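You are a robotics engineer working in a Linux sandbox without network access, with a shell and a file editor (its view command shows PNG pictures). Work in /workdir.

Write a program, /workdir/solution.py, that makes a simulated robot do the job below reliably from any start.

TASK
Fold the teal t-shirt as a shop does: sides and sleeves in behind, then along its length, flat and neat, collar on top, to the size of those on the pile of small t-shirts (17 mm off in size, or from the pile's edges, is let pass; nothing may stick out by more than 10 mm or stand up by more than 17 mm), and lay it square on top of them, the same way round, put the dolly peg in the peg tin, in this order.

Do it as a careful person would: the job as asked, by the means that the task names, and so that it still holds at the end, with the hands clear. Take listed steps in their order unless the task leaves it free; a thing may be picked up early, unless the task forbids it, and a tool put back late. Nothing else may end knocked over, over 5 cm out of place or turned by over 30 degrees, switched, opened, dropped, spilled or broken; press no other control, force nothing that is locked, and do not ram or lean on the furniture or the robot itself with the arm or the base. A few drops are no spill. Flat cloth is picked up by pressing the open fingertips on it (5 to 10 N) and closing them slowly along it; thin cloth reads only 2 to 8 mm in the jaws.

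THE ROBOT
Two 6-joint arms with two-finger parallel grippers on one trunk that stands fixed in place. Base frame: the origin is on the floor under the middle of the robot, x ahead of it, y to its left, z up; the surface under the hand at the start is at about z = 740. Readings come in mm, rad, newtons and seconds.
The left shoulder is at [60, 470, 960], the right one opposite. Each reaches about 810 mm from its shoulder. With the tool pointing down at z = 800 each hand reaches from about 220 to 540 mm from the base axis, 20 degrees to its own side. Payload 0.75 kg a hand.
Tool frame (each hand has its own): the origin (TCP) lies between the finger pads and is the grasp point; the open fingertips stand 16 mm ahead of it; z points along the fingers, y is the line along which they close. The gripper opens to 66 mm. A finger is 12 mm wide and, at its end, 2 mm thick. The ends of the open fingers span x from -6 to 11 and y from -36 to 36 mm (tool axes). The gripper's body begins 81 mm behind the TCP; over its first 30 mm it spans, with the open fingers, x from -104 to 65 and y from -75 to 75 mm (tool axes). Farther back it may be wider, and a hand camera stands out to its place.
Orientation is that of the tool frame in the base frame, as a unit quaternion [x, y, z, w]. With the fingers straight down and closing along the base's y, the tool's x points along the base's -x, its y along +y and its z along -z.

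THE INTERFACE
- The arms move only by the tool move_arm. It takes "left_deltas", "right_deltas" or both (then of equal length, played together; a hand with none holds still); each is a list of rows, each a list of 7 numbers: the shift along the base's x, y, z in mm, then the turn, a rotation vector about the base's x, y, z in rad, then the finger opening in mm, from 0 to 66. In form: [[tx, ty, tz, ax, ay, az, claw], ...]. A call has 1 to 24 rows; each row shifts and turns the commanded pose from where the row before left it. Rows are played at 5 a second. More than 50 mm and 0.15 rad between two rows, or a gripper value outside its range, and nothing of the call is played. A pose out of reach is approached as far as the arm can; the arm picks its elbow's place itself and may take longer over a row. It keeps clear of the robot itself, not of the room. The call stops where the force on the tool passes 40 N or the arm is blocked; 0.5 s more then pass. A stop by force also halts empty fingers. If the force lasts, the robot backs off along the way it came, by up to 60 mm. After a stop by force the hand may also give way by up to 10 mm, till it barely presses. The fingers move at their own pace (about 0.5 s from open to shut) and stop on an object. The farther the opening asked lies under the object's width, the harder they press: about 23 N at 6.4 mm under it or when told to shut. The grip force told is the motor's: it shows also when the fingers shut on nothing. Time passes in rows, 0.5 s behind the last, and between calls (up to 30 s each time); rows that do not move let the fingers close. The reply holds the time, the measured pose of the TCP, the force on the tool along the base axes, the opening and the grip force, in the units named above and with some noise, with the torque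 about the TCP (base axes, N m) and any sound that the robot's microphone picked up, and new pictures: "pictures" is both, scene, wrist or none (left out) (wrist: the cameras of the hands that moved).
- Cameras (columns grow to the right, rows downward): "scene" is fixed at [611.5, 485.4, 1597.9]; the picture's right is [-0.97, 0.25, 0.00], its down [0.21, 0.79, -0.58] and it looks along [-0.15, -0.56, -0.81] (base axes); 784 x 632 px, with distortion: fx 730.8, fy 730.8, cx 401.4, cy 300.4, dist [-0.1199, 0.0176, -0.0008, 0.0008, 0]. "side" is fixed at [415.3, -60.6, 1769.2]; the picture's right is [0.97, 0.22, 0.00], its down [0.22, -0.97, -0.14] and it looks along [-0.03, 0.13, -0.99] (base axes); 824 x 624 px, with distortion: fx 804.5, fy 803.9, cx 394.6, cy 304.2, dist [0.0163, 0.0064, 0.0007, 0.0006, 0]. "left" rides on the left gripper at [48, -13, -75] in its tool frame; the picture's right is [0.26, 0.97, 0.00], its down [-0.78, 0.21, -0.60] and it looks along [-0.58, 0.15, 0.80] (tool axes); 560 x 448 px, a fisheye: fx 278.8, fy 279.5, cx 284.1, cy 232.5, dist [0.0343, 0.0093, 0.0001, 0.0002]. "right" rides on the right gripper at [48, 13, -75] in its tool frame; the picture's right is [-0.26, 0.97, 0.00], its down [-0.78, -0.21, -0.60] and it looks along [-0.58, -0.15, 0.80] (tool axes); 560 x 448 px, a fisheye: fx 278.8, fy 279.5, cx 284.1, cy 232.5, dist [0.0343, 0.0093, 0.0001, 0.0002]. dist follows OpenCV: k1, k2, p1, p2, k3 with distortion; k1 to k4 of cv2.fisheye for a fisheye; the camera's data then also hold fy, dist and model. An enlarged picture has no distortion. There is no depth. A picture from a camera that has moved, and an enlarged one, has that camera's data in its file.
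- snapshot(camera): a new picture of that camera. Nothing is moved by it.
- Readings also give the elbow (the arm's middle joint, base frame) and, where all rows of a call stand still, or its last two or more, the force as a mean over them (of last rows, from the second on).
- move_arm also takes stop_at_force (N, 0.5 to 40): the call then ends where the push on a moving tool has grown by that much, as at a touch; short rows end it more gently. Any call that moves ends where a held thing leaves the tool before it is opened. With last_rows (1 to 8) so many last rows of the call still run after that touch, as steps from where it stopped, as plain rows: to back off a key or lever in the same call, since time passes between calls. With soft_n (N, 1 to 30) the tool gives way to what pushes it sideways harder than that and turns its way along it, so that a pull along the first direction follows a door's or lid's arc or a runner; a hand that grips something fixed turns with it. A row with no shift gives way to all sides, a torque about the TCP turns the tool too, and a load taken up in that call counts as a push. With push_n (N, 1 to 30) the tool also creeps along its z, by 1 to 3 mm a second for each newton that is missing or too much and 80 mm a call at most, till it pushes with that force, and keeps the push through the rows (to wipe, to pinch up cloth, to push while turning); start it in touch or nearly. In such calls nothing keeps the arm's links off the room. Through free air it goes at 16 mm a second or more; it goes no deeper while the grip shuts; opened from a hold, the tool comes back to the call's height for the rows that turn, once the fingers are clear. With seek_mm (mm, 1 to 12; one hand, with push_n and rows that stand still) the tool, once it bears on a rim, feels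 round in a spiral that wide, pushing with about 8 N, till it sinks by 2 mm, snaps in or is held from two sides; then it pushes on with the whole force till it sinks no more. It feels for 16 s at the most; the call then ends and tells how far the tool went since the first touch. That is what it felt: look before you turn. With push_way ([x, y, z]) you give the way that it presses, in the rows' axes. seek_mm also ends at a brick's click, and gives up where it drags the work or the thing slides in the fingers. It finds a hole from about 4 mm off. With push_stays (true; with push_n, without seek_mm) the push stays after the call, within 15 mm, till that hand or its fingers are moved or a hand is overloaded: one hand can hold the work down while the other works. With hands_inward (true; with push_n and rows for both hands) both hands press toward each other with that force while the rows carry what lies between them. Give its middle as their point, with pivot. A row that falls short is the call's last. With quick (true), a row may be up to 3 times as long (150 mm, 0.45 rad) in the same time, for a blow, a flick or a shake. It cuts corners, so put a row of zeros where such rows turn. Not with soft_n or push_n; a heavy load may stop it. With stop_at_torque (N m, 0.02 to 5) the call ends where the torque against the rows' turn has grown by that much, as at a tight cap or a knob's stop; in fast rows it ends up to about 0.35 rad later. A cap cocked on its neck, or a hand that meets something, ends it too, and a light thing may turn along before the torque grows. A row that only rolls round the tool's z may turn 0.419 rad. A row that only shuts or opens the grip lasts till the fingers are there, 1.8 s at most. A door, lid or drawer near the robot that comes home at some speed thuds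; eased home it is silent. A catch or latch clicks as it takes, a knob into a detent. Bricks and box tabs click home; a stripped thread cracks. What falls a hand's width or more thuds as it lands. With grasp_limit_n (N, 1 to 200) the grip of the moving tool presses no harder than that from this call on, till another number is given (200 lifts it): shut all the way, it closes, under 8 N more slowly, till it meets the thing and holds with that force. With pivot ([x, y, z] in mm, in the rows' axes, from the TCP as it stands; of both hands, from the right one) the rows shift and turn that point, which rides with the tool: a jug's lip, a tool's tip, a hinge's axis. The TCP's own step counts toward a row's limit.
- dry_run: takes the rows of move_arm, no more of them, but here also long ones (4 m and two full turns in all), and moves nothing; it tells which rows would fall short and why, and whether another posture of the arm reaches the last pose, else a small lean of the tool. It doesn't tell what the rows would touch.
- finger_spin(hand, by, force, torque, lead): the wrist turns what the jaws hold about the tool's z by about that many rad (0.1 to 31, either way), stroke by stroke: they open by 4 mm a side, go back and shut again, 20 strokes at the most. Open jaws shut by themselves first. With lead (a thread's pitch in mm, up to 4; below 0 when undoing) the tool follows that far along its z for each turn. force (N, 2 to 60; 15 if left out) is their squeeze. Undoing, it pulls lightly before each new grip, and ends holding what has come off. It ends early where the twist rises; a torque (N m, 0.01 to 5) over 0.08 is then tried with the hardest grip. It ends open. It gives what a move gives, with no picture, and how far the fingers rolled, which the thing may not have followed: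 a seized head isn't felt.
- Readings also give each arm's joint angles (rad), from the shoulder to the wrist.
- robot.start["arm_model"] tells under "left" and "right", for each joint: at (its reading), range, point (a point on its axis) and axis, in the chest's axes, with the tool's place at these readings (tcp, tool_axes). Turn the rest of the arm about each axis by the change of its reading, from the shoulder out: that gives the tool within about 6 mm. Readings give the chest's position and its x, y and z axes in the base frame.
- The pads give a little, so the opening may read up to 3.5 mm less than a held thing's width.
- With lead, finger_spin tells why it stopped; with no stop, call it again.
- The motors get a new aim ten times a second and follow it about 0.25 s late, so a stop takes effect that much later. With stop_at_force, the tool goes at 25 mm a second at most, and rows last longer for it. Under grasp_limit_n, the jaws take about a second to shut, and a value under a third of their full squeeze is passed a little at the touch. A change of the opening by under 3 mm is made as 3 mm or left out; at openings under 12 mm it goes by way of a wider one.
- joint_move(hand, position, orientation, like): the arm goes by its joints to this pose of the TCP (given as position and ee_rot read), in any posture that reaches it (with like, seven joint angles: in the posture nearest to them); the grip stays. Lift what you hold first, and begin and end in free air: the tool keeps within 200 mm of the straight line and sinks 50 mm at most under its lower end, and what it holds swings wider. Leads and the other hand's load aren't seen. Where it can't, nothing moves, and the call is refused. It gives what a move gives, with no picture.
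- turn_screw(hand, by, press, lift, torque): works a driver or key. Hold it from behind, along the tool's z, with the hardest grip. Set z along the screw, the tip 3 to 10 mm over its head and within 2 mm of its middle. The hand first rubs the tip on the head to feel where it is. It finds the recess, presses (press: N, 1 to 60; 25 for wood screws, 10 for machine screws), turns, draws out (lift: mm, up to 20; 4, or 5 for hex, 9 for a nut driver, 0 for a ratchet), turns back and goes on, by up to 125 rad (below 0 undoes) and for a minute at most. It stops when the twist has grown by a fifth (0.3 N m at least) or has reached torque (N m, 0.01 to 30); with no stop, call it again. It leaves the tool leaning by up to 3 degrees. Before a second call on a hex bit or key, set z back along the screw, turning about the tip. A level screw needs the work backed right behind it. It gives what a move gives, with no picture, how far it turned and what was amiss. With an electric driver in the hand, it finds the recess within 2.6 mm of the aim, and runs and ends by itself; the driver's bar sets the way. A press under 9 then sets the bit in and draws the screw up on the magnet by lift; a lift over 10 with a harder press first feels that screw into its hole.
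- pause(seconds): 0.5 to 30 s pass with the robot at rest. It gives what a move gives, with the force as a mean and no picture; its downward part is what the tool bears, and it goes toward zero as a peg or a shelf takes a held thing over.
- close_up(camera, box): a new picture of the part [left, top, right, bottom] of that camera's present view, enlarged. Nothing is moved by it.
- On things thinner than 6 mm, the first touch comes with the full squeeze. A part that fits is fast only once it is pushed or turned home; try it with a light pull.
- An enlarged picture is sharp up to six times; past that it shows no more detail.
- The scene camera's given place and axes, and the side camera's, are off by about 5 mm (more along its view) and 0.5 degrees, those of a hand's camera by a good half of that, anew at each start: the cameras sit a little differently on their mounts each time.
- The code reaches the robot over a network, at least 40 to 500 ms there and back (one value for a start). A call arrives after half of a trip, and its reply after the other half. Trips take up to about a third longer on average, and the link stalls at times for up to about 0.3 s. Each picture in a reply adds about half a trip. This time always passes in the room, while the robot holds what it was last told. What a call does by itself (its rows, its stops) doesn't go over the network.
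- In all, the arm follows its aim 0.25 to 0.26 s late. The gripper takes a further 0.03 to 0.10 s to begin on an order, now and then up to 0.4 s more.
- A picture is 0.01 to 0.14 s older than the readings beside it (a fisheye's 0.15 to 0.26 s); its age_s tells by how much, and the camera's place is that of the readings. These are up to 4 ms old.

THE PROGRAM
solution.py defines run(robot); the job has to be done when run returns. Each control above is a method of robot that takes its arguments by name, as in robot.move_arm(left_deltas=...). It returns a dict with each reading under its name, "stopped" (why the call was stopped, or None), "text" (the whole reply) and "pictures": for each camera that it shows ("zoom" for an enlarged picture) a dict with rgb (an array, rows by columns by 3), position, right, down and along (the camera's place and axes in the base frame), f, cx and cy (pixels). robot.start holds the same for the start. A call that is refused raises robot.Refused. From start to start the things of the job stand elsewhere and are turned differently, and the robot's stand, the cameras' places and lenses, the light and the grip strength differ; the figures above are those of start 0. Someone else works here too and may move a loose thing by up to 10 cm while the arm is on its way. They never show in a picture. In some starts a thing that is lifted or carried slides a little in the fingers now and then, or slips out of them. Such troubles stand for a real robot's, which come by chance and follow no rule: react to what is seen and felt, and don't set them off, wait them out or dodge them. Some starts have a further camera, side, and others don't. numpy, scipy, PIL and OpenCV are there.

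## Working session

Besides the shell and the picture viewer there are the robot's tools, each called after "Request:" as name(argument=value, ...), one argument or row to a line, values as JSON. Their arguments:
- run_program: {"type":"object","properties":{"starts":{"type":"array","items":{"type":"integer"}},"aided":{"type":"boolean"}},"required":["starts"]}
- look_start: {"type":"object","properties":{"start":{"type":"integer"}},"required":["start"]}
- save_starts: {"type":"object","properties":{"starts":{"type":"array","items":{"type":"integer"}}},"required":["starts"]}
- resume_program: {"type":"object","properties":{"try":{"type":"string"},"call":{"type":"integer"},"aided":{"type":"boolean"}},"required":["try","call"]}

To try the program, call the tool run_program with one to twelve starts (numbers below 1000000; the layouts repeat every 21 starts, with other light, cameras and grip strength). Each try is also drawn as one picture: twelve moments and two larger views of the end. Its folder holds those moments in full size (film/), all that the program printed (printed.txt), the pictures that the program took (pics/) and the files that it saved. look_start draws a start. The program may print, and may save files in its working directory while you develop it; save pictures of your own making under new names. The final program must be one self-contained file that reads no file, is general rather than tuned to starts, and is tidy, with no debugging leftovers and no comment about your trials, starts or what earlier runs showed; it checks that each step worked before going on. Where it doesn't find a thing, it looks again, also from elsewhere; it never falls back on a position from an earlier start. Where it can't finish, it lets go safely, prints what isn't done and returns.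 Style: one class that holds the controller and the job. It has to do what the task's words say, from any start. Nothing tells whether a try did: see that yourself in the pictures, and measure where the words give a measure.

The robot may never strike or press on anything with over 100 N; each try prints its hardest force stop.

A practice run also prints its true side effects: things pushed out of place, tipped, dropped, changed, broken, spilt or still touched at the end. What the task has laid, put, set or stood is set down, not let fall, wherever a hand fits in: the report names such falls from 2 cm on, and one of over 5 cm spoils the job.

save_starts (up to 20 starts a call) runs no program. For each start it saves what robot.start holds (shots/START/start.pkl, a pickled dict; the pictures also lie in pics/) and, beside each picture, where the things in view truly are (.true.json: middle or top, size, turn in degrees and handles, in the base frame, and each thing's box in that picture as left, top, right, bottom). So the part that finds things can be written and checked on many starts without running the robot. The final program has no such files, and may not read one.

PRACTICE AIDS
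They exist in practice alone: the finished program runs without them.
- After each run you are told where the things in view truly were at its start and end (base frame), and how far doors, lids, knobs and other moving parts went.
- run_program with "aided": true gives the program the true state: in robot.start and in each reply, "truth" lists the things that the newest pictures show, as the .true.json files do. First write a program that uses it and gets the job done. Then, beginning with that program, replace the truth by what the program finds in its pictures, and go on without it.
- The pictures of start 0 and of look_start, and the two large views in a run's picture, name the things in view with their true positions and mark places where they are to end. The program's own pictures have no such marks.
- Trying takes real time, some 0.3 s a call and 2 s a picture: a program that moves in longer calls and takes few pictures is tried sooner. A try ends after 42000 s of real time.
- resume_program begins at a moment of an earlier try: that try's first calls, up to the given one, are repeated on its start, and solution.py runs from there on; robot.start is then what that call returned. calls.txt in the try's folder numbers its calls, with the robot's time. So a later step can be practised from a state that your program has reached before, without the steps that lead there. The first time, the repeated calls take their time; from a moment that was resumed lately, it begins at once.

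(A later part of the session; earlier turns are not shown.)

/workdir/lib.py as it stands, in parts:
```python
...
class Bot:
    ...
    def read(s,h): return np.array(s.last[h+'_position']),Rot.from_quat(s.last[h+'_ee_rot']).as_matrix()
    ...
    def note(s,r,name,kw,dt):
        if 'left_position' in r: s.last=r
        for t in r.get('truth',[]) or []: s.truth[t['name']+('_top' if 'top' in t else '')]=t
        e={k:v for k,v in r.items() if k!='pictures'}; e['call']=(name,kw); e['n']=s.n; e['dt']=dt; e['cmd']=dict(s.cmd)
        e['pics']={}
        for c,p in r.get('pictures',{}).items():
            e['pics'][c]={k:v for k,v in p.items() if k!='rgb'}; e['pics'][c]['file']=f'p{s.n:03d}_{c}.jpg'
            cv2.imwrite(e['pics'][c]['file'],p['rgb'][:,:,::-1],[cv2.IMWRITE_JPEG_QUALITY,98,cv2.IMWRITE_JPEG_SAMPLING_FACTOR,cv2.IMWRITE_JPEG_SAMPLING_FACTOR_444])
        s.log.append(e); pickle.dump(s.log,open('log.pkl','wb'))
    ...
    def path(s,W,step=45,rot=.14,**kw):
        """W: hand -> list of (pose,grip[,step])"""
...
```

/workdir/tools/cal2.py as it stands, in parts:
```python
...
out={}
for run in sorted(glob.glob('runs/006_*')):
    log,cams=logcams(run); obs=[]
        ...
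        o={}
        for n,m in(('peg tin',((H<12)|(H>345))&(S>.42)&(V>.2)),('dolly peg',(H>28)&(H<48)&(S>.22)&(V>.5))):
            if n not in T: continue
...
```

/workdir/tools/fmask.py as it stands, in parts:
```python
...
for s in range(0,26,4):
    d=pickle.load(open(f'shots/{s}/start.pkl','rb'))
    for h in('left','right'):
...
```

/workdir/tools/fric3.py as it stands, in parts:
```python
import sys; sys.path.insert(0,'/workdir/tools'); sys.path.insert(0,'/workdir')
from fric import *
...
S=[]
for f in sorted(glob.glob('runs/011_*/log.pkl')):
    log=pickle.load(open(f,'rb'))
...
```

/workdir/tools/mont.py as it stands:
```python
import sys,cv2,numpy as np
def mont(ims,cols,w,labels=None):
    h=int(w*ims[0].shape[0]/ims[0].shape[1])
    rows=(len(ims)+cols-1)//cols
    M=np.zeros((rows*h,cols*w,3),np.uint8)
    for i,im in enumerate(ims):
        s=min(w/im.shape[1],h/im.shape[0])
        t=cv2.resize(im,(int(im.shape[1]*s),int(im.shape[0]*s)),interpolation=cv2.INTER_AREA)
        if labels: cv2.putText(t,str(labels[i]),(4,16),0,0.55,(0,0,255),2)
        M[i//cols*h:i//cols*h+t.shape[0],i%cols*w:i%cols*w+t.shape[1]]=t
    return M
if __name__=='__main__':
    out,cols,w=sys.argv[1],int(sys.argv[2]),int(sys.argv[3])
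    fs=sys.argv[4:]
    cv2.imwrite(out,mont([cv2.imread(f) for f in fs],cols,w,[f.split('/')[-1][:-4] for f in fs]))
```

View /workdir/view/a.png

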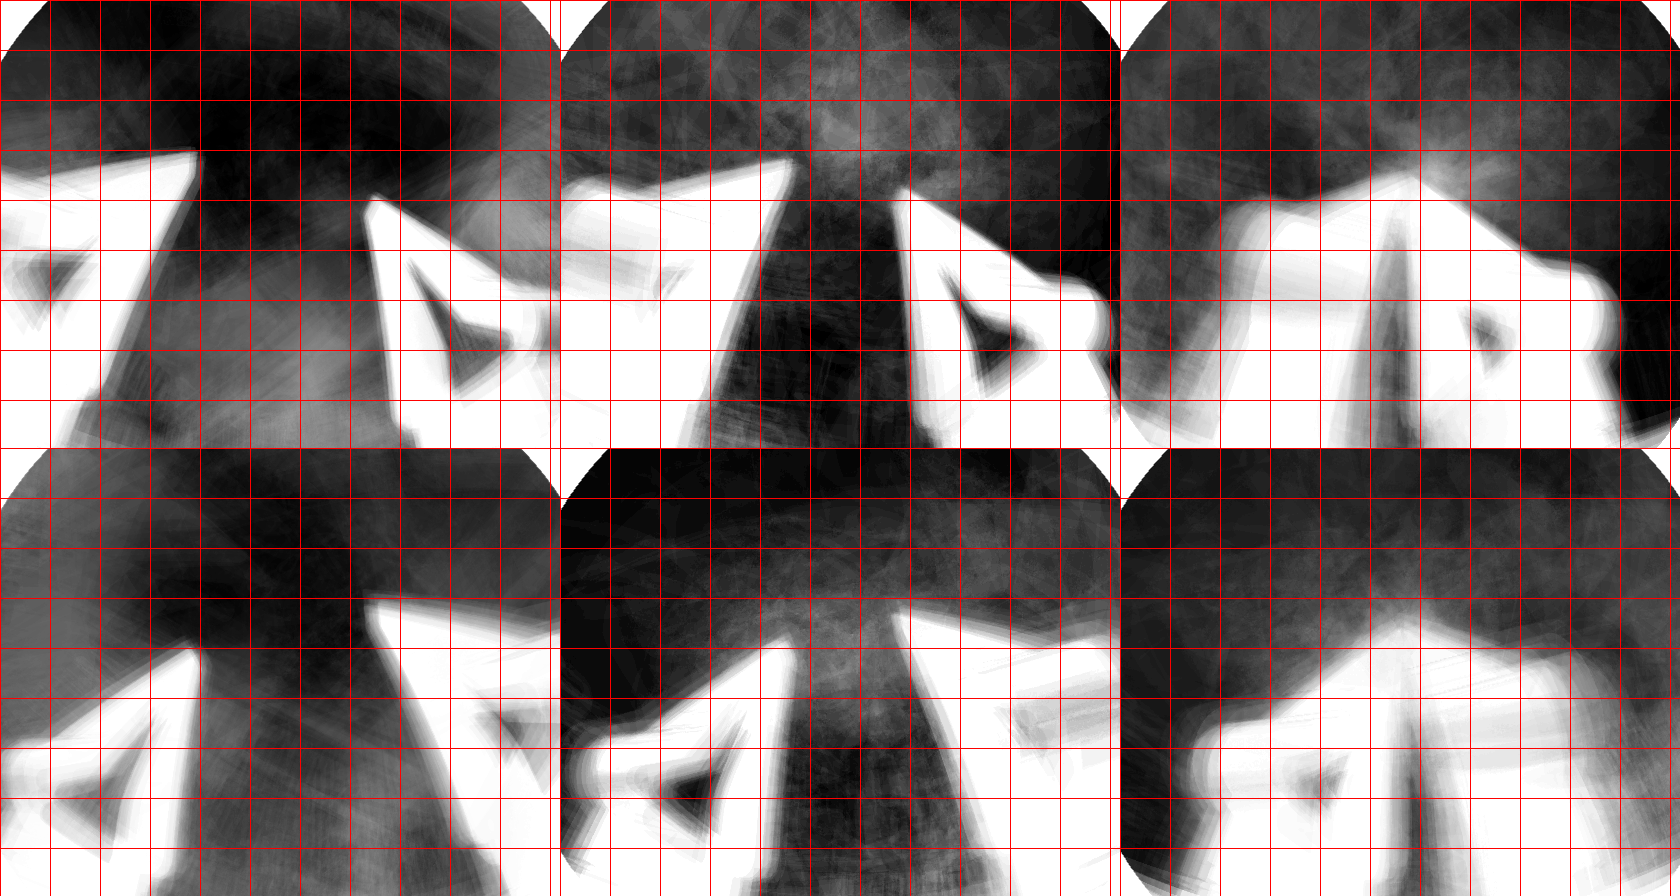

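```bash
mkdir -p /workdir/src; cd /workdir; cat > src/a_geometry.py <<'E'
"""Fold the teal t-shirt, lay it on the pile, then put the dolly peg in the peg tin.

Lengths are in mm and angles in rad, in the base frame. A hand pose is the array
[x, y, z, heading, tilt, roll]: where the fingertips are, the way the hand leans, how far
it leans from straight down, and its turn about the fingers.
"""
from types import SimpleNamespace as Bag

import cv2
import numpy as np
from scipy import ndimage
from scipy.optimize import least_squares
from scipy.spatial.transform import Rotation

HANDS = ("left", "right")
SIDE = {"left": 1.0, "right": -1.0}
TABLE = 740.0

# The arm: links, joint axes, and how its soft joints lag (degrees; plain, and per unit of load).
SHOULDER = {hand: np.array([60.0, 470.0 * SIDE[hand], 960.0]) for hand in HANDS}
UPPER_ARM, FOREARM, WRIST, FINGERTIP = 305.9, 300.0, 199.7, 16.0
JOINT_AXES = (2, 1, 1, 0, 1, 0)
TOOL_AXES = np.array([[0.0, 0, 1], [0, 1, 0], [-1, 0, 0]])
SAG = np.radians([0, -1.28, -0.35, 0, -0.5, 0])
FRICTION = np.radians([0.22, 0.54, 0.13, 0.22, 0.28, 0.25])
LOAD_FRICTION = np.radians([0, 0.66, 0.81, 0, 0.3, 0])

# Balls (x, y, z, radius in tool axes) that cover a gripper with its brackets.
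GRIPPER = np.array([
    [2, 0, 0, 22], [0, -18, -35, 32], [0, 18, -35, 32], [0, -50, -92, 36], [0, 50, -92, 36],
    [45, 0, -90, 36], [-60, 0, -105, 34], [-104, 0, -118, 44], [0, 0, -130, 50], [0, 0, -190, 50]], float)
# Outline of one finger as its camera sees it (tool axes, y from the finger's inner face).
FINGER = np.array([
    [-7, -1, 18], [-7, 4, 18], [12, -1, 17], [22, -1, -70], [22, 46, -70],
    [-12, 50, -44], [-12, 30, -24], [14, 46, -38]], float)

# The top view of the table: row = x, column = y.
CELL = 2.0
GRID = np.stack(np.meshgrid(np.arange(100, 960, CELL), np.arange(-960, 620, CELL), indexing="ij"), -1)


def vec(*values):
    return np.array(values, float)


def norm(v):
    return np.linalg.norm(v, axis=-1)


def unit(v):
    return np.asarray(v, float) / max(norm(v), 1e-9)


def bearing(v):
    return np.arctan2(v[1], v[0])


def way(angle):
    return vec(np.cos(angle), np.sin(angle))


def left_of(v):
    return vec(-v[1], v[0])


def wrap(angle, period=2 * np.pi):
    return (angle + period / 2) % period - period / 2


def turn(axis, angle):
    """Rotation matrix about the x (0), y (1) or z (2) axis."""
    m, i, j = np.eye(3), (axis + 1) % 3, (axis + 2) % 3
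    m[i, i] = m[j, j] = np.cos(angle)
    m[j, i], m[i, j] = np.sin(angle), -np.sin(angle)
    return m


def place(points, at):
    """Points of a thing's own frame, moved to at = (x, y, turn)."""
    out = np.array(points, float)
    out[..., :2] = out[..., :2] @ turn(2, at[2])[:2, :2].T + at[:2]
    return out


def unplace(points, at):
    return (np.asarray(points, float) - at[:2]) @ turn(2, at[2])[:2, :2]


def tool_frame(pose):
    axes = turn(2, pose[3]) @ turn(1, np.pi - pose[4]) @ turn(2, pose[5])
    return pose[:3] - FINGERTIP * axes[:, 2], axes


def arm_chain(hand, q):
    """Forward kinematics: the TCP, the tool's axes, and each joint's axis and place."""
    frame, point, axes, points = np.eye(3), SHOULDER[hand], [], []
    for axis, length, angle in zip(JOINT_AXES, (0, UPPER_ARM, FOREARM, 0, WRIST, 0), q):
        axes.append(frame[:, axis])
        points.append(point)
        frame = frame @ turn(axis, angle)
        point = point + frame[:, 0] * length
    return point, frame @ TOOL_AXES, np.array(axes), np.array(points)


def arm_joints(hand, tcp, axes):
    """Inverse kinematics, elbow up."""
    w = tcp - WRIST * axes[:, 2] - SHOULDER[hand]
    d = np.clip(norm(w), 50, UPPER_ARM + FOREARM - 0.01)
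    lift = np.arccos((UPPER_ARM ** 2 + d * d - FOREARM ** 2) / (2 * UPPER_ARM * d))
    bend = np.arccos((d * d - UPPER_ARM ** 2 - FOREARM ** 2) / (2 * UPPER_ARM * FOREARM))
    base, raised = bearing(w), -np.arctan2(w[2], norm(w[:2])) - lift
    m = (turn(2, base) @ turn(1, raised + bend)).T @ axes @ TOOL_AXES.T
    return vec(base, raised, bend, np.arctan2(m[1, 0], -m[2, 0]), np.arccos(np.clip(m[0, 0], -1, 1)),
               np.arctan2(m[0, 1], m[0, 2]))


def reachable(hand, pose, bend=0.4):
    """Whether a pose keeps the elbow bent by so much and the other joints inside their ranges."""
    q = arm_joints(hand, *tool_frame(pose))
    return bend < q[2] < 2.7 and -3.0 < q[1] < -0.22 and abs(q[3]) < 1.9 and 0.25 < q[4] < 2.1 and abs(q[5]) < 2.9


def joint_lag(hand, q, going):
    """How far the command has to lead each joint, for the ways (-1 to 1) in which they last moved."""
    tcp, _, axes, points = arm_chain(hand, q)
    load = np.zeros(6)
    for mass, at, last in ((1.03, points[2], 1), (0.68, points[3], 2), (1.0, tcp, 5)):
        load[:last + 1] -= mass * np.cross(axes, at - points)[:last + 1, 2] / 1000
    return SAG * load + going * (FRICTION + LOAD_FRICTION * abs(load))


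def outward(hand, point):
    """The bearing of a point from the hand's shoulder."""
    return bearing(point[:2] - SHOULDER[hand][:2])


def hand_pose(hand, tip, heading=None, tilt=0.0, roll=0.0):
    """The pose at tip nearest to the wanted heading and tilt that the arm reaches, or None."""
    home = outward(hand, tip)
    aside = 0.0 if heading is None else wrap(heading - home)
    steepest = np.interp(tip[2] - TABLE, (5, 110, 300), (0.84, 1.2, 1.7))
    for share in np.linspace(1, 0, 11 if aside else 1) if aside else (0,):
        for lean in (*np.arange(min(tilt, steepest), steepest, 0.04), steepest, *np.arange(tilt, -0.01, -0.1)):
            pose = vec(*tip, home + share * aside, lean, roll)
            if reachable(hand, pose):
                return pose
    return None


def arm_balls(hand, pose):
    tcp, axes = tool_frame(pose)
    elbow, wrist = arm_chain(hand, arm_joints(hand, tcp, axes))[3][2:4]
    forearm = np.linspace(wrist, elbow, 7)
    return np.vstack([tcp + GRIPPER[:, :3] @ axes.T, forearm]), np.r_[GRIPPER[:, 3], [45.0] * 7]


def clearance(poses):
    """The gap between the two arms in these poses."""
    (a, ra), (b, rb) = (arm_balls(hand, poses[hand]) for hand in HANDS)
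    return (norm(a[:, None] - b) - ra[:, None] - rb).min()


E
cat > src/b_vision.py <<'E'
def project(view, points):
    """Pixels of points in a view; far outside the picture where the camera cannot see them."""
    p = (points - view.position) @ view.axes
    r = np.hypot(p[..., 0], p[..., 1]) + 1e-9
    k = view.dist
    if view.fisheye:
        t = np.arctan2(r, p[..., 2])
        flat = p[..., :2] * (t * (1 + t * t * (k[0] + t * t * (k[1] + t * t * (k[2] + t * t * k[3])))) / r)[..., None]
        hidden = t > 2.0
    else:
        flat = p[..., :2] / np.maximum(p[..., 2:], 1e-3)
        x, y = flat[..., 0], flat[..., 1]
        s = np.minimum(x * x + y * y, 2.0)
        flat = flat * (1 + s * (k[0] + s * (k[1] + s * k[4])))[..., None] + np.stack(
            [2 * k[2] * x * y + k[3] * (s + 2 * x * x), k[2] * (s + 2 * y * y) + 2 * k[3] * x * y], -1)
        hidden = s > 1.5
    return np.where(hidden[..., None], -1e4, flat * view.focal + view.centre)


def ground(view, pixels, z):
    """Where the rays through some pixels meet the height z."""
    m = (np.asarray(pixels, float).reshape(-1, 1, 2) - view.centre) / view.focal
    undo = cv2.fisheye.undistortPoints if view.fisheye else cv2.undistortPoints
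    rays = np.c_[undo(m, np.eye(3), view.dist)[:, 0], np.ones(len(m))] @ view.axes.T
    return (view.position + rays * ((z - view.position[2]) / np.minimum(rays[:, 2], -1e-3))[:, None])[:, :2]


def from_above(view, image, z, grid=GRID):
    """An image of a view, drawn on the grid at the height z."""
    uv = project(view, np.dstack([grid, np.full(grid.shape[:2], z)])).astype(np.float32)
    return cv2.remap(image.astype(np.float32), uv[..., 0], uv[..., 1], cv2.INTER_LINEAR)


def cells(points):
    """Grid (column, row) of table points."""
    return ((np.asarray(points)[..., :2] - GRID[0, 0]) / CELL)[..., ::-1]


def sample(image, points):
    return ndimage.map_coordinates(image.astype(np.float32), np.moveaxis(cells(points)[..., ::-1], -1, 0), order=1)


def draw(polygon):
    mask = np.zeros(GRID.shape[:2], np.uint8)
    return cv2.fillPoly(mask, [np.int32(cells(polygon) * 16)], 1, shift=4) > 0


def depth_in(mask):
    """Distance to the mask's border, positive inside."""
    inside, outside = (cv2.distanceTransform(np.uint8(m), cv2.DIST_L2, 5) for m in (mask, ~mask))
    return CELL * np.where(mask, inside - 0.5, 0.5 - outside)


def largest(mask):
    count, labels, stats, _ = cv2.connectedComponentsWithStats(np.uint8(mask), connectivity=4)
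    return labels == 1 + stats[1:, cv2.CC_STAT_AREA].argmax() if count > 1 else mask


def outline(mask):
    """The border of a mask as table points, counterclockwise, one for each cell's length."""
    line = max(cv2.findContours(np.uint8(mask), cv2.RETR_EXTERNAL, cv2.CHAIN_APPROX_NONE)[0], key=len)[:, 0]
    line = ndimage.gaussian_filter1d(line[:, ::-1] * CELL + GRID[0, 0], 1.0, axis=0, mode="wrap")
    line = line if cv2.contourArea(np.float32(line), True) > 0 else line[::-1]
    run = np.r_[0, np.cumsum(norm(np.diff(line, axis=0)))]
    return np.stack([np.interp(np.arange(0, run[-1], CELL), run, c) for c in line.T], -1)


def colour_masks(rgb, white):
    """Which pixels show what, by their colour against the table's."""
    light = cv2.GaussianBlur(rgb, (0, 0), 0.7).astype(np.float32) / np.float32(white)
    hue, sat, val = cv2.split(cv2.cvtColor(light, cv2.COLOR_RGB2HSV))
    level = np.percentile(val, 97)
    return Bag(
        teal=(hue > 150) & (hue < 215) & (sat > 0.27) & (val > 0.04 * level),
        tin=((hue < 14) | (hue > 340)) & (sat > 0.42) & (val > 0.1 * level),
        pile=(hue > 14) & (hue < 34) & (sat > 0.45) & (val > 0.25 * level),
        peg=(hue > 22) & (hue < 52) & (sat > 0.2) & (val > 0.3 * level),
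        duck=(hue > 38) & (hue < 75) & (sat > 0.35) & (val > 0.25 * level),
        table=(sat < 0.16) & (val > 0.62 * level),
        dark=(sat < 0.45) & (val < 0.3 * level), val=val / level)


def rounded_box(length, width, radius, heights):
    ring = [vec(length / 2 - radius, width / 2 - radius) * np.sign(way(a)) + radius * way(a)
            for a in np.arange(0.01, 6.28, np.pi / 8)]
    return np.array([[*p, TABLE + z] for z in heights for p in ring])


# The solid things: points on their skin (long side along x), and the height of their middle.
PILE_LENGTH, PILE_WIDTH, PILE_TOP = 229.0, 189.0, TABLE + 62
THINGS = {
    "tin": Bag(skin=rounded_box(150, 100, 14, (1, 50)), z=TABLE + 25),
    "peg": Bag(skin=np.vstack([rounded_box(107, 15, 6, (7,)), rounded_box(100, 8, 3, (1, 14))]), z=TABLE + 7),
    "pile": Bag(skin=rounded_box(PILE_LENGTH, PILE_WIDTH, 12, (46, 60)), z=TABLE + 55)}
SPOKES = np.array([way(a) for a in np.arange(6) * np.pi / 6])


def extent(pixels):
    """Middle and half width of a blob along each spoke."""
    along = pixels @ SPOKES.T
    return np.array([along.max(0) + along.min(0), along.max(0) - along.min(0)]) / 2


def sightings(view, name):
    """The blobs of a view that are wholly seen and shaped like the thing, each with its rough place."""
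    thing, found = THINGS[name], []
    count, labels, stats, _ = cv2.connectedComponentsWithStats(np.uint8(getattr(view.masks, name)))
    for label in 1 + np.flatnonzero(stats[1:, cv2.CC_STAT_AREA] > 40):
        blob = np.uint8(labels == label)
        ring = cv2.dilate(blob, np.ones((7, 7))) > blob
        if not view.free[ring].all() or view.masks.dark[ring].mean() > 0.3:
            continue
        hull = cv2.convexHull(cv2.findNonZero(blob))[:, 0].astype(float)
        spots = ground(view, hull, thing.z)
        if spots[:, 0].min() < 120 or abs(spots).max() > 960:
            continue
        centre = vec(*cv2.minAreaRect(np.float32(spots))[0])
        seen = extent(hull) + [[0], [0.5]]
        turns = np.arange(0, np.pi, 0.05)
        misfit = [abs(extent(project(view, place(thing.skin, vec(*centre, a))))[1] - seen[1]).mean() for a in turns]
        solid = blob.sum() > 0.6 * cv2.contourArea(np.float32(hull))
        if solid and min(misfit) < 1 + 0.13 * seen[1].mean():
            found.append(Bag(view=view, seen=seen, at=vec(*centre, turns[np.argmin(misfit)])))
    return found


def sighting_error(sighting, name, at):
    model = extent(project(sighting.view, place(THINGS[name].skin, at)))
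    return ((model - sighting.seen) * [[0.6], [0.25]]).ravel()


def agreeing(found, within):
    """The biggest group of sightings that tell the same place."""
    groups = [[b for b in found if norm(a.at[:2] - b.at[:2]) < within] for a in found]
    return max(groups, key=lambda g: len({id(s.view) for s in g}), default=[])


E
cat > src/c_control.py <<'E'
class Unfinished(Exception):
    """A step of the job could not be done."""


class ShirtFolder:
    """The controller and the job."""

    def __init__(self, robot):
        self.robot, self.reply = robot, robot.start
        # What the calibration finds. A hand: six joint offsets, then the turn and shift of its camera.
        self.errors = {"left": np.zeros(12), "right": np.zeros(12), "scene": np.zeros(6), "side": np.zeros(6)}
        self.white, self.things, self.arms = {}, {}, {}
        for hand in HANDS:
            q = self.joints(hand)
            self.arms[hand] = Bag(command=self.measured(hand), q=q, going=np.zeros(6), bias=np.zeros(6),
                                  grip=self.gap(hand), pose=self.actual(hand, vec(0, 0, 0, 0, 0, 0)))

    # ---- Readings

    def measured(self, hand):
        return vec(*self.reply[hand + "_position"]), Rotation.from_quat(self.reply[hand + "_ee_rot"]).as_matrix()

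    def joints(self, hand):
        return arm_joints(hand, *self.measured(hand))

    def gap(self, hand):
        return self.reply[hand + "_finger_gap"]

    def tip(self, hand):
        """Where the fingertips truly are."""
        tcp, axes = arm_chain(hand, self.joints(hand) + self.errors[hand][:6])[:2]
        return tcp + FINGERTIP * axes[:, 2]

    def actual(self, hand, like):
        """The pose that the hand is in, with the roll of the pose like."""
        axes = self.measured(hand)[1] @ turn(2, -like[5])
        tip = self.tip(hand)
        heading = like[3] + wrap(bearing(axes[:, 1]) - np.pi / 2 - like[3])
        return vec(*tip, heading, np.arctan2(axes[:2, 2] @ way(heading), -axes[2, 2]), like[5])

    # ---- Motion

    def between(self, hand, start, goal, share):
        """A pose on the way, leaning further where it would be out of reach."""
        pose = start + (goal - start) * share
        for extra in np.arange(0, 0.6, 0.04):
            leaning = pose + vec(0, 0, 0, 0, extra, 0)
            if share == 1 or reachable(hand, leaning, 0.3):
                return leaning
        return pose

    def aim(self, hand, pose):
        """The command that brings the hand to a pose, allowing for sag and friction."""
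        arm = self.arms[hand]
        q = arm_joints(hand, *tool_frame(pose)) - self.errors[hand][:6]
        arm.going = np.clip(arm.going + (q - arm.q) / 0.004, -1, 1)
        arm.q = q
        lead = q + joint_lag(hand, q, arm.going) + arm.bias
        lead[2] = max(lead[2], 0.16)
        return arm_chain(hand, lead)[:2]

    def move(self, plan, step=45.0, **options):
        """Play a plan: for each hand that moves, equally many stops, each a pose or (pose, opening).

        A pose of None stays where the hand is. Returns whether the whole plan was played.
        """
        stops = {hand: [s if isinstance(s, tuple) else (s, None) for s in plan[hand]] for hand in plan}
        rows = {hand: [] for hand in plan}
        for leg in zip(*stops.values()):
            start = {hand: self.arms[hand].pose for hand in plan}
            goal = {hand: start[hand] if pose is None else pose for hand, (pose, _) in zip(plan, leg)}
            grips = {hand: (self.arms[hand].grip, self.arms[hand].grip if grip is None else grip)
                     for hand, (_, grip) in zip(plan, leg)}
            count = max(max(norm((goal[h] - start[h])[:3]) / step, norm((goal[h] - start[h])[3:]) / 0.13) for h in plan)
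            for share in np.linspace(0, 1, max(2, int(np.ceil(count)) + 1))[1:]:
                poses = {hand: self.between(hand, start[hand], goal[hand], share) for hand in plan}
                shifts = {}
                for hand, pose in poses.items():
                    arm = self.arms[hand]
                    tcp, axes = self.aim(hand, pose)
                    shifts[hand] = np.r_[tcp - arm.command[0], Rotation.from_matrix(axes @ arm.command[1].T).as_rotvec()]
                    arm.command, arm.pose, arm.grip = (tcp, axes), pose, grips[hand][1]
                most = 2.95 if options.get("quick") else 1
                parts = max(1, *(int(np.ceil(max(norm(s[:3]) / 49.5, norm(s[3:]) / 0.149) / most)) for s in shifts.values()))
                for hand, shift in shifts.items():
                    rows[hand] += [Bag(row=[*map(float, shift / parts), float(self.arms[hand].grip)], pose=poses[hand])] * parts
        total = len(rows[next(iter(plan))])
        size = int(np.ceil(total / np.ceil(total / 24)))
        for first in range(0, total, size):
            batch = {hand + "_deltas": [r.row for r in rows[hand][first:first + size]] for hand in plan}
            self.reply = self.robot.move_arm(**batch, **options)
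            if self.reply["stopped"] or "out of reach" in self.reply["text"]:
                for hand in plan:
                    self.take_stock(hand, [r.pose for r in rows[hand][first:first + size]])
                return False
        return True

    def take_stock(self, hand, poses):
        """After a move was cut short, the command is the measured pose."""
        arm = self.arms[hand]
        arm.pose = self.actual(hand, min(poses, key=lambda p: norm(p[:3] - self.tip(hand))))
        arm.command, arm.q, arm.bias = self.measured(hand), self.joints(hand), np.zeros(6)

    def settle(self, hands, within=2.5, tries=2):
        """In free air, take out what is left of the hands' lag."""
        for _ in range(tries):
            late = [hand for hand in hands if norm(self.tip(hand) - self.arms[hand].pose[:3]) > within]
            if not late:
                return
            for hand in late:
                arm = self.arms[hand]
                arm.bias += np.clip(arm.q - self.joints(hand), -0.04, 0.04) * 0.9
                arm.q = self.joints(hand)
            self.move({hand: [None] for hand in late})

    # ---- Cameras

    def view(self, name, picture=None):
        """A picture with its camera's data and its colour masks."""
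        if picture is None:
            picture = self.robot.snapshot(camera=name)["pictures"][name]
        u, _, v = np.linalg.svd(np.column_stack([picture["right"], picture["down"], picture["along"]]))
        view = Bag(name=name, rgb=picture["rgb"], given=(vec(*picture["position"]), u @ v),
                   focal=vec(picture["f"], picture.get("fy", picture["f"])), centre=vec(picture["cx"], picture["cy"]),
                   fisheye=picture.get("model") == "fisheye", dist=vec(*picture.get("dist", [0] * 5)))
        free = np.zeros(view.rgb.shape[:2], np.uint8)
        free[2:-2, 2:-2] = 1
        if name in HANDS:
            tcp, axes = self.measured(name)
            view.q = self.joints(name)
            view.position, view.axes = view.given
            view.given = (view.position - tcp) @ axes, axes.T @ view.axes
            free &= cv2.circle(np.zeros_like(free), np.int32(view.centre).tolist(), 310, 1, -1)
            for side in (1, -1):
                finger = (FINGER + vec(0, self.gap(name) / 2, 0)) * vec(1, side, 1)
                edges = np.linspace(finger[:, None], finger[None], 6).reshape(-1, 3)
                cv2.fillConvexPoly(free, cv2.convexHull(np.int32(project(view, tcp + edges @ axes.T))), 0)
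            free = cv2.erode(free, np.ones((7, 7)))
        view.free = free > 0
        self.orient(view, self.errors)
        if name not in self.white:
            self.white[name] = self.table_colour(view)
        view.masks = colour_masks(view.rgb, self.white[name])
        return view

    @staticmethod
    def table_colour(view):
        rgb = view.rgb[view.free].astype(float)
        high, low = rgb.max(1), rgb.min(1)
        pale = (high > 0.7 * np.percentile(high, 95)) & (high - low < 0.3 * high)
        return np.median(rgb[pale], axis=0)

    @staticmethod
    def orient(view, errors):
        """Set a view's true place and axes from the calibration."""
        error, (position, axes) = errors[view.name], view.given
        position, axes = position + error[-3:], axes @ cv2.Rodrigues(error[-6:-3].copy())[0]
        if view.name in HANDS:
            tcp, tool = arm_chain(view.name, view.q + error[:6])[:2]
            position, axes = tcp + tool @ position, tool @ axes
        view.position, view.axes = position, axes

    def calibrate(self, views):
        """Find the errors of arms and cameras, and the solid things' places, from how all views agree."""
        found = {name: agreeing([s for view in views for s in sightings(view, name)], 70) for name in THINGS}
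        found = {name: group for name, group in found.items() if len(group) > 1}
        spread = np.r_[np.tile(np.r_[0.02, 0.025, 0.025, 0.045, 0.04, 0.045, [0.005] * 3, [2.0] * 3], 2),
                       np.tile(np.r_[[0.007] * 3, [4.0] * 3], 2)]

        def unpack(x):
            errors = dict(zip(self.errors, np.split(x[:36] * spread, (12, 24, 30))))
            return errors, dict(zip(found, x[36:].reshape(-1, 3) * vec(10, 10, 0.1)))

        def misfit(x):
            errors, places = unpack(x)
            for view in views:
                self.orient(view, errors)
            return np.concatenate([x[:36]] + [sighting_error(s, name, places[name]) for name in found for s in found[name]])

        start = [max(group, key=lambda s: s.seen[1].mean()).at / vec(10, 10, 0.1) for group in found.values()]
        fit = least_squares(misfit, np.concatenate([np.zeros(36), *start]), loss="soft_l1", max_nfev=40, diff_step=1e-4)
        fit = least_squares(misfit, fit.x, loss="cauchy", f_scale=1.5, max_nfev=20, diff_step=1e-4)
        misfit(fit.x)
        self.errors, self.things = unpack(fit.x)
        return found

E
cat > build.py <<'E'
import glob
open('/workdir/core.py','w').write(''.join(open(f).read() for f in sorted(glob.glob('/workdir/src/*.py'))))
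E
cat > tools/off.py <<'E'
import sys; sys.path.insert(0,'/workdir'); sys.path.insert(0,'/workdir/tools')
import build
from core import *
import pickle, glob, time
from mont import mont
np.set_printoptions(precision=1,suppress=True,linewidth=200)
def replay(run,cls=ShirtFolder):
    """yields (folder, entry, name, picture)"""
    log=pickle.load(open(run+'/log.pkl','rb')); F=cls(Bag(start=log[0])); F.truth={}; F.log=log
    for e in log:
        if 'left_position' in e: F.reply=e
        for t in e.get('truth',[]) or []: F.truth[t['name']]={**F.truth.get(t['name'],{}),**t}
        for n,p in e['pics'].items():
            p=dict(p); p['rgb']=cv2.imread(run+'/'+p['file'])[:,:,::-1].copy(); yield F,e,n,p
def disp(top,box=None):
    "grid image -> x up, y left"
    if box: (c0,r0),(c1,r1)=np.int32(cells([[box[0],box[2]],[box[1],box[3]]])); top=top[r0:r1,c0:c1]
    return np.ascontiguousarray(np.uint8(np.clip(top[::-1,::-1],0,255)))
E
cat > tools/t1.py <<'E'
from off import *
N={'tin':'peg tin','peg':'dolly peg','pile':'folded orange t-shirt'}
ims=[]
for run in sorted(glob.glob('runs/006_*')):
    V=[]; t=time.time()
    for F,e,n,p in replay(run):
        if e['n']>0 and (n in HANDS or e['n']<4): V.append(F.view(n,p))
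    found=F.calibrate(V); s=run[9:]+' %.0fs'%(time.time()-t)
    for k,g in found.items():
        T=F.truth.get(N[k]); a=F.things[k]
        E=np.array([sighting_error(x,k,a) for x in g]).reshape(len(g),2,-1)
        s+=f" | {k} {''.join(x.view.name[0] for x in g)} {a[:2]-T['centre'][:2] if T else ''} {np.degrees(wrap(a[2]-np.radians(T['yaw']),np.pi/2)):.0f} px{np.median(abs(E[:,0]).max(1))/.6:.1f}/{abs(E[:,0]).max()/.6:.1f} w{np.median(E[:,1])/.25:.1f}"
    print(s)
    v=V[5]; im=v.rgb.copy(); im[~v.free,0]=160; ims.append(im[:,:,::-1])
cv2.imwrite('view/a.png',mont(ims[:8],4,420))
E
rm -f view/a.png; python tools/t1.py
```

```text
start0 4s | tin ssrr [19.   2.6] -0 px1.5/1.9 w1.5 | peg sslllllllllrrrrrrr [ 55.5 -32. ] -1 px0.6/2.4 w-0.1 | pile sllll [ 18.2 -15.5] -3 px1.9/2.2 w5.6
start1 3s | tin ssllrrrrrr [-4.1  3.4] -0 px1.3/2.9 w1.6 | peg ssllllrrrrrrrrr [-6.6  2. ] 0 px1.2/3.6 w-0.1 | pile slll [-3. -1.] -19 px2.3/2.8 w5.3
start11 3s | tin ssllrrr [7.  4.6] -1 px0.6/1.6 w1.8 | peg sslllllllllrrrrrrrrrr [8.7 6.5] -0 px0.9/3.7 w0.2
start12 2s | tin ssllrrr [5.1 7.6] -0 px0.8/1.2 w1.0 | peg ssllllrrrrr [2.9 6.4] -1 px0.8/1.9 w-0.2
start13 3s | tin ssllllrrrrr [5.9 3.4] -0 px1.0/1.7 w1.4 | peg sslllllllllrrrrrrr [ 5.2 -0.5] -0 px0.8/1.5 w-0.1 | pile lll [ 27.4 -20.1] 0 px1.6/1.8 w1.9
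start14 4s | tin ssllrrrrrrrrrr [ 5.3 15.1] 1 px1.5/3.4 w0.7 | peg sslllllllrrrrrr [ 3.9 14.3] 0 px1.2/2.4 w0.0 | pile llllr [11.8 10.9] 3 px2.1/7.9 w6.4
start2 3s | tin sslllrrrrrrr [0.4 3.3] -0 px1.5/6.8 w1.6 | peg ssllllllllrrrrr [-2.8  2.2] -1 px0.8/14.7 w-0.3 | pile lllll [ 11.  -20.8] 11 px2.0/8.6 w2.5
start3 3s | tin ssllllrrrrr [ 3.  -1.2] -0 px0.8/7.8 w2.0 | peg sslllllllllrrrrrrrrrr [ 3.8 -2.5] 0 px0.8/3.7 w0.1
start4 2s | tin slrrrr [ 6.4 -0.7] 1 px0.9/13.0 w1.1 | peg ssllllllllr [ 2.  -1.5] -1 px0.7/1.7 w-0.5
start5 4s | tin ssllllrrrrrrr [ 1.4 14.6] 0 px1.2/3.4 w1.4 | peg ssllllllllrrrrr [ 0.8 11.9] 0 px0.7/2.9 w-0.2
start8 3s | tin ssrrrrrr [1.  9.7] 1 px0.9/6.9 w1.6 | peg sslllllllllrrrrrrrrr [-2.9  8.2] 0 px0.7/1.3 w-0.0
start9 2s | tin ssrrrrr [ 5.3 -1.8] -1 px0.9/1.7 w1.6 | peg sslllllllllrrrr [ 4.8 -1.3] 0 px0.8/2.4 w-0.1 | pile sl [ -3.1 -17. ] 4 px0.9/0.9 w4.7
```

```bash
cd /workdir; cat > tools/t2.py <<'E'
from off import *
ims=[]
for run in sorted(glob.glob('runs/006_*'))[:8]:
    V=[F.view(n,p) for F,e,n,p in replay(run) if n=='right' and e['n']>0]
    for k,v in(('pile',V[0]),('tin',max(V,key=lambda v:v.masks.tin.sum()))):
        im=v.rgb.copy(); c=cv2.findContours(np.uint8(getattr(v.masks,k)),cv2.RETR_LIST,cv2.CHAIN_APPROX_NONE)[0]; cv2.drawContours(im,c,-1,(0,0,255),1)
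        c=cv2.findContours(np.uint8(v.free),cv2.RETR_LIST,cv2.CHAIN_APPROX_NONE)[0]; cv2.drawContours(im,c,-1,(0,255,0),1); ims.append(im[:330,:,::-1])
cv2.imwrite('view/a.png',mont(ims,4,480))
E
rm -f view/a.png; python tools/t2.py
```

```text
(no output)
```

View /workdir/view/a.png

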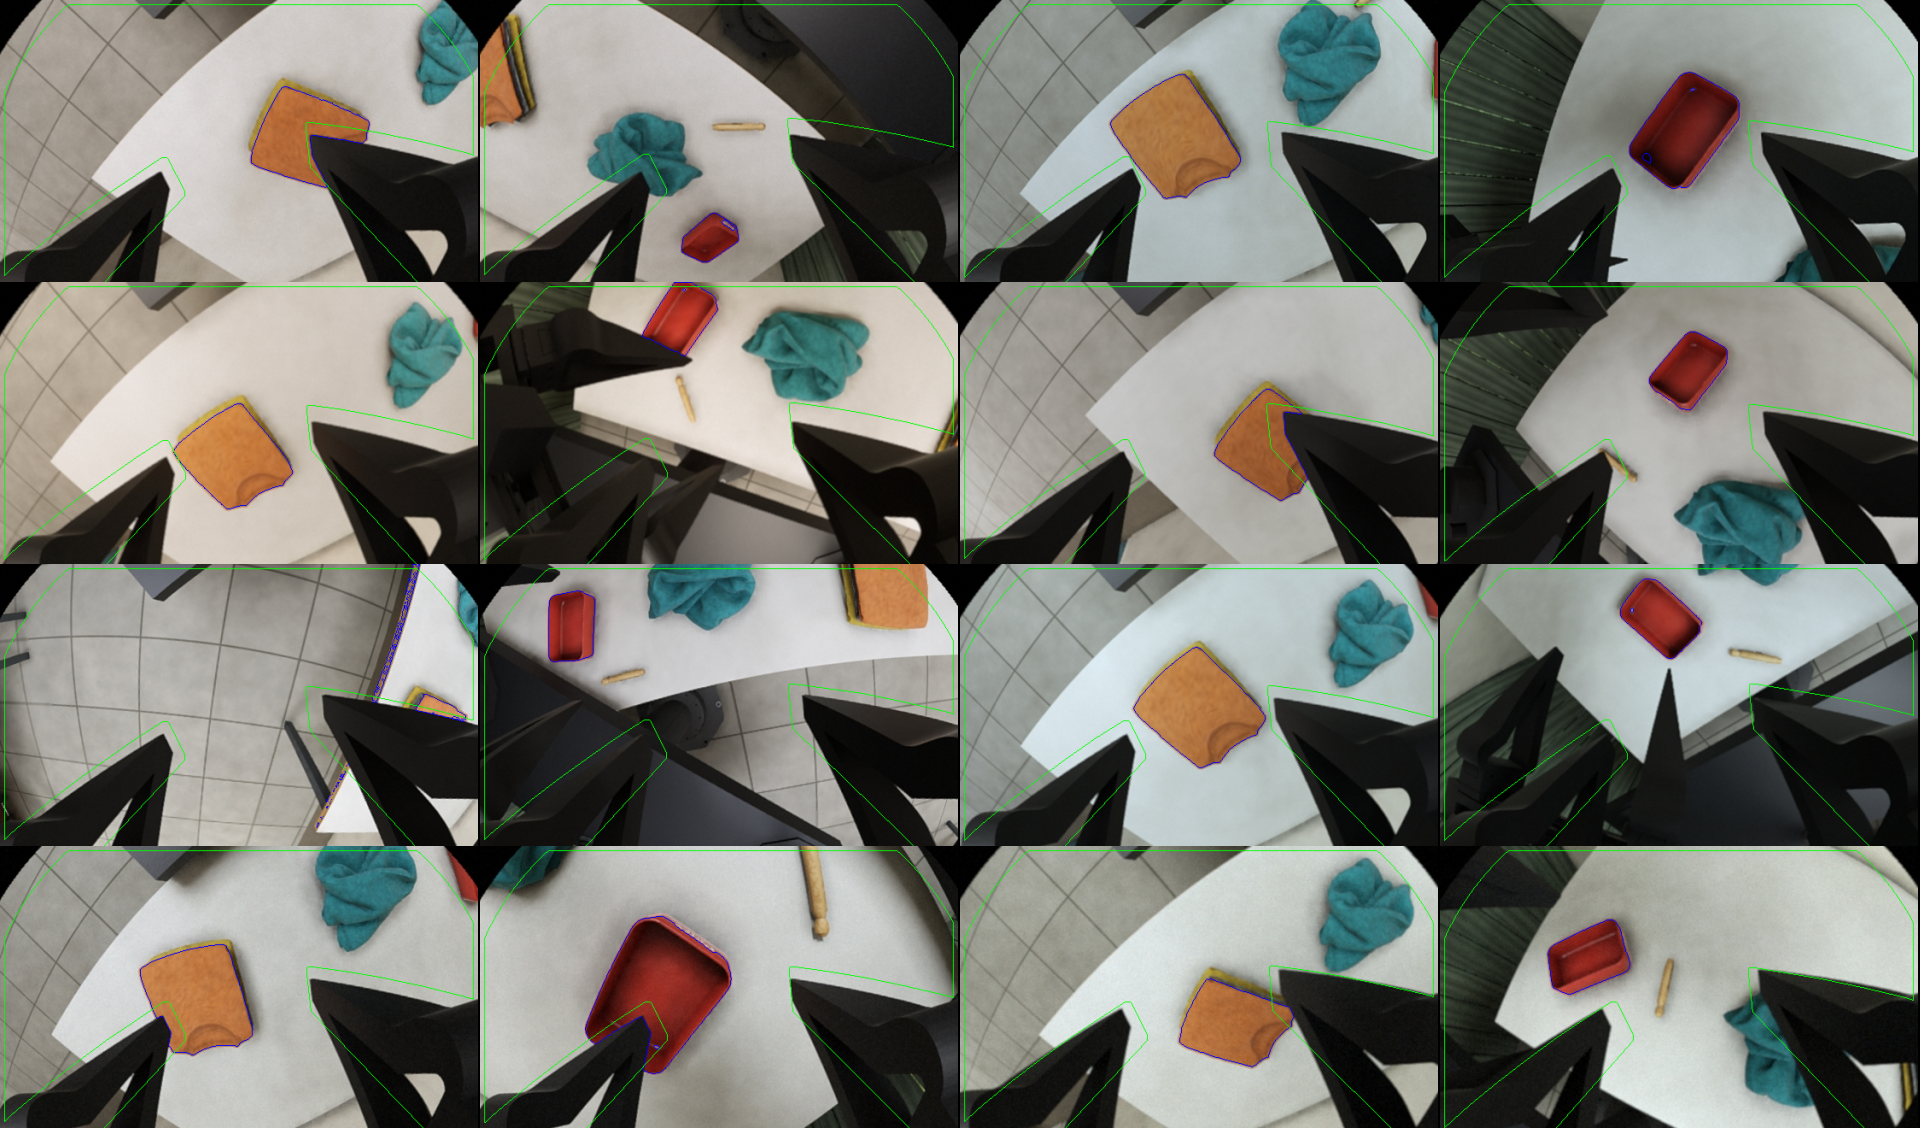

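```bash
cd /workdir; cat > tools/t2.py <<'E'
from off import *
ims=[]
def local(v,at,z,r=150,res=.75):
    g=np.stack(np.meshgrid(np.arange(r,-r,-res),np.arange(r,-r,-res),indexing='ij'),-1); im=np.uint8(from_above(v,v.rgb,z,place(g,at))).copy()
    for k in range(-r,r+1,25):
        p=int((r-k)/res); cv2.line(im,(p,0),(p,999),(0,0,255) if k else (255,0,0),1); cv2.line(im,(0,p),(999,p),(0,0,255) if k else (255,0,0),1)
    return im[:,:,::-1]
import json
for s in range(21):
    d=pickle.load(open(f'shots/{s}/start.pkl','rb')); F=ShirtFolder(Bag(start=d))
    for cam in('side',):
        if cam not in d['pictures']: continue
        T=json.load(open(glob.glob(f'shots/{s}/pics/*{cam}.true.json')[0])); T=T if isinstance(T,list) else T['things']
        v=F.view(cam,d['pictures'][cam])
        for t in T:
            if t['name']=='folded orange t-shirt' and len(ims)<4 and min(t['box'][:2])>20: ims.append(local(v,vec(*t['centre'][:2],np.radians(t['yaw']+90)),800)); print(t)
for run in ['runs/006_start1','runs/006_start14','runs/006_start11','runs/006_start3']:
    V=[(F.view(n,p),F) for F,e,n,p in replay(run) if e['n']>0]; F=V[0][1]; V=[v for v,_ in V]; F.calibrate(V)
    v=max([v for v in V if sightings(v,'tin')],key=lambda v:v.masks.tin.sum()); ims.append(local(v,F.things['tin'],790,100,.5))
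cv2.imwrite('view/a.png',mont(ims,4,400))
E
rm -f view/a.png; python tools/t2.py
```

```text
Traceback (most recent call last):
  File "/workdir/tools/t2.py", line 16, in <module>
    if t['name']=='folded orange t-shirt' and len(ims)<4 and min(t['box'][:2])>20: ims.append(local(v,vec(*t['centre'][:2],np.radians(t['yaw']+90)),800)); print(t)
                                                                 ~^^^^^^^
KeyError: 'box'
```

View /workdir/view/a.png

```text
The path /workdir/view/a.png does not exist. Please provide a valid path.
```

```bash
cd /workdir; sed -i "s/and min(t\['box'\]\[:2\])>20/and (lambda u:60<u[0]<760 and 60<u[1]<560)(project(v,vec(*t['centre'])))/" tools/t2.py; python tools/t2.py; ls view/a.png
```

```text
{'name': 'folded orange t-shirt', 'centre': [374.0, -682.0, 792.0], 'size': [189.0, 229.0, 21.0], 'yaw': -95.0, 'tilt': 0, 'foot_top_z': [782.0, 802.0], 'box': [8, 68, 172, 221]}
view/a.png
```

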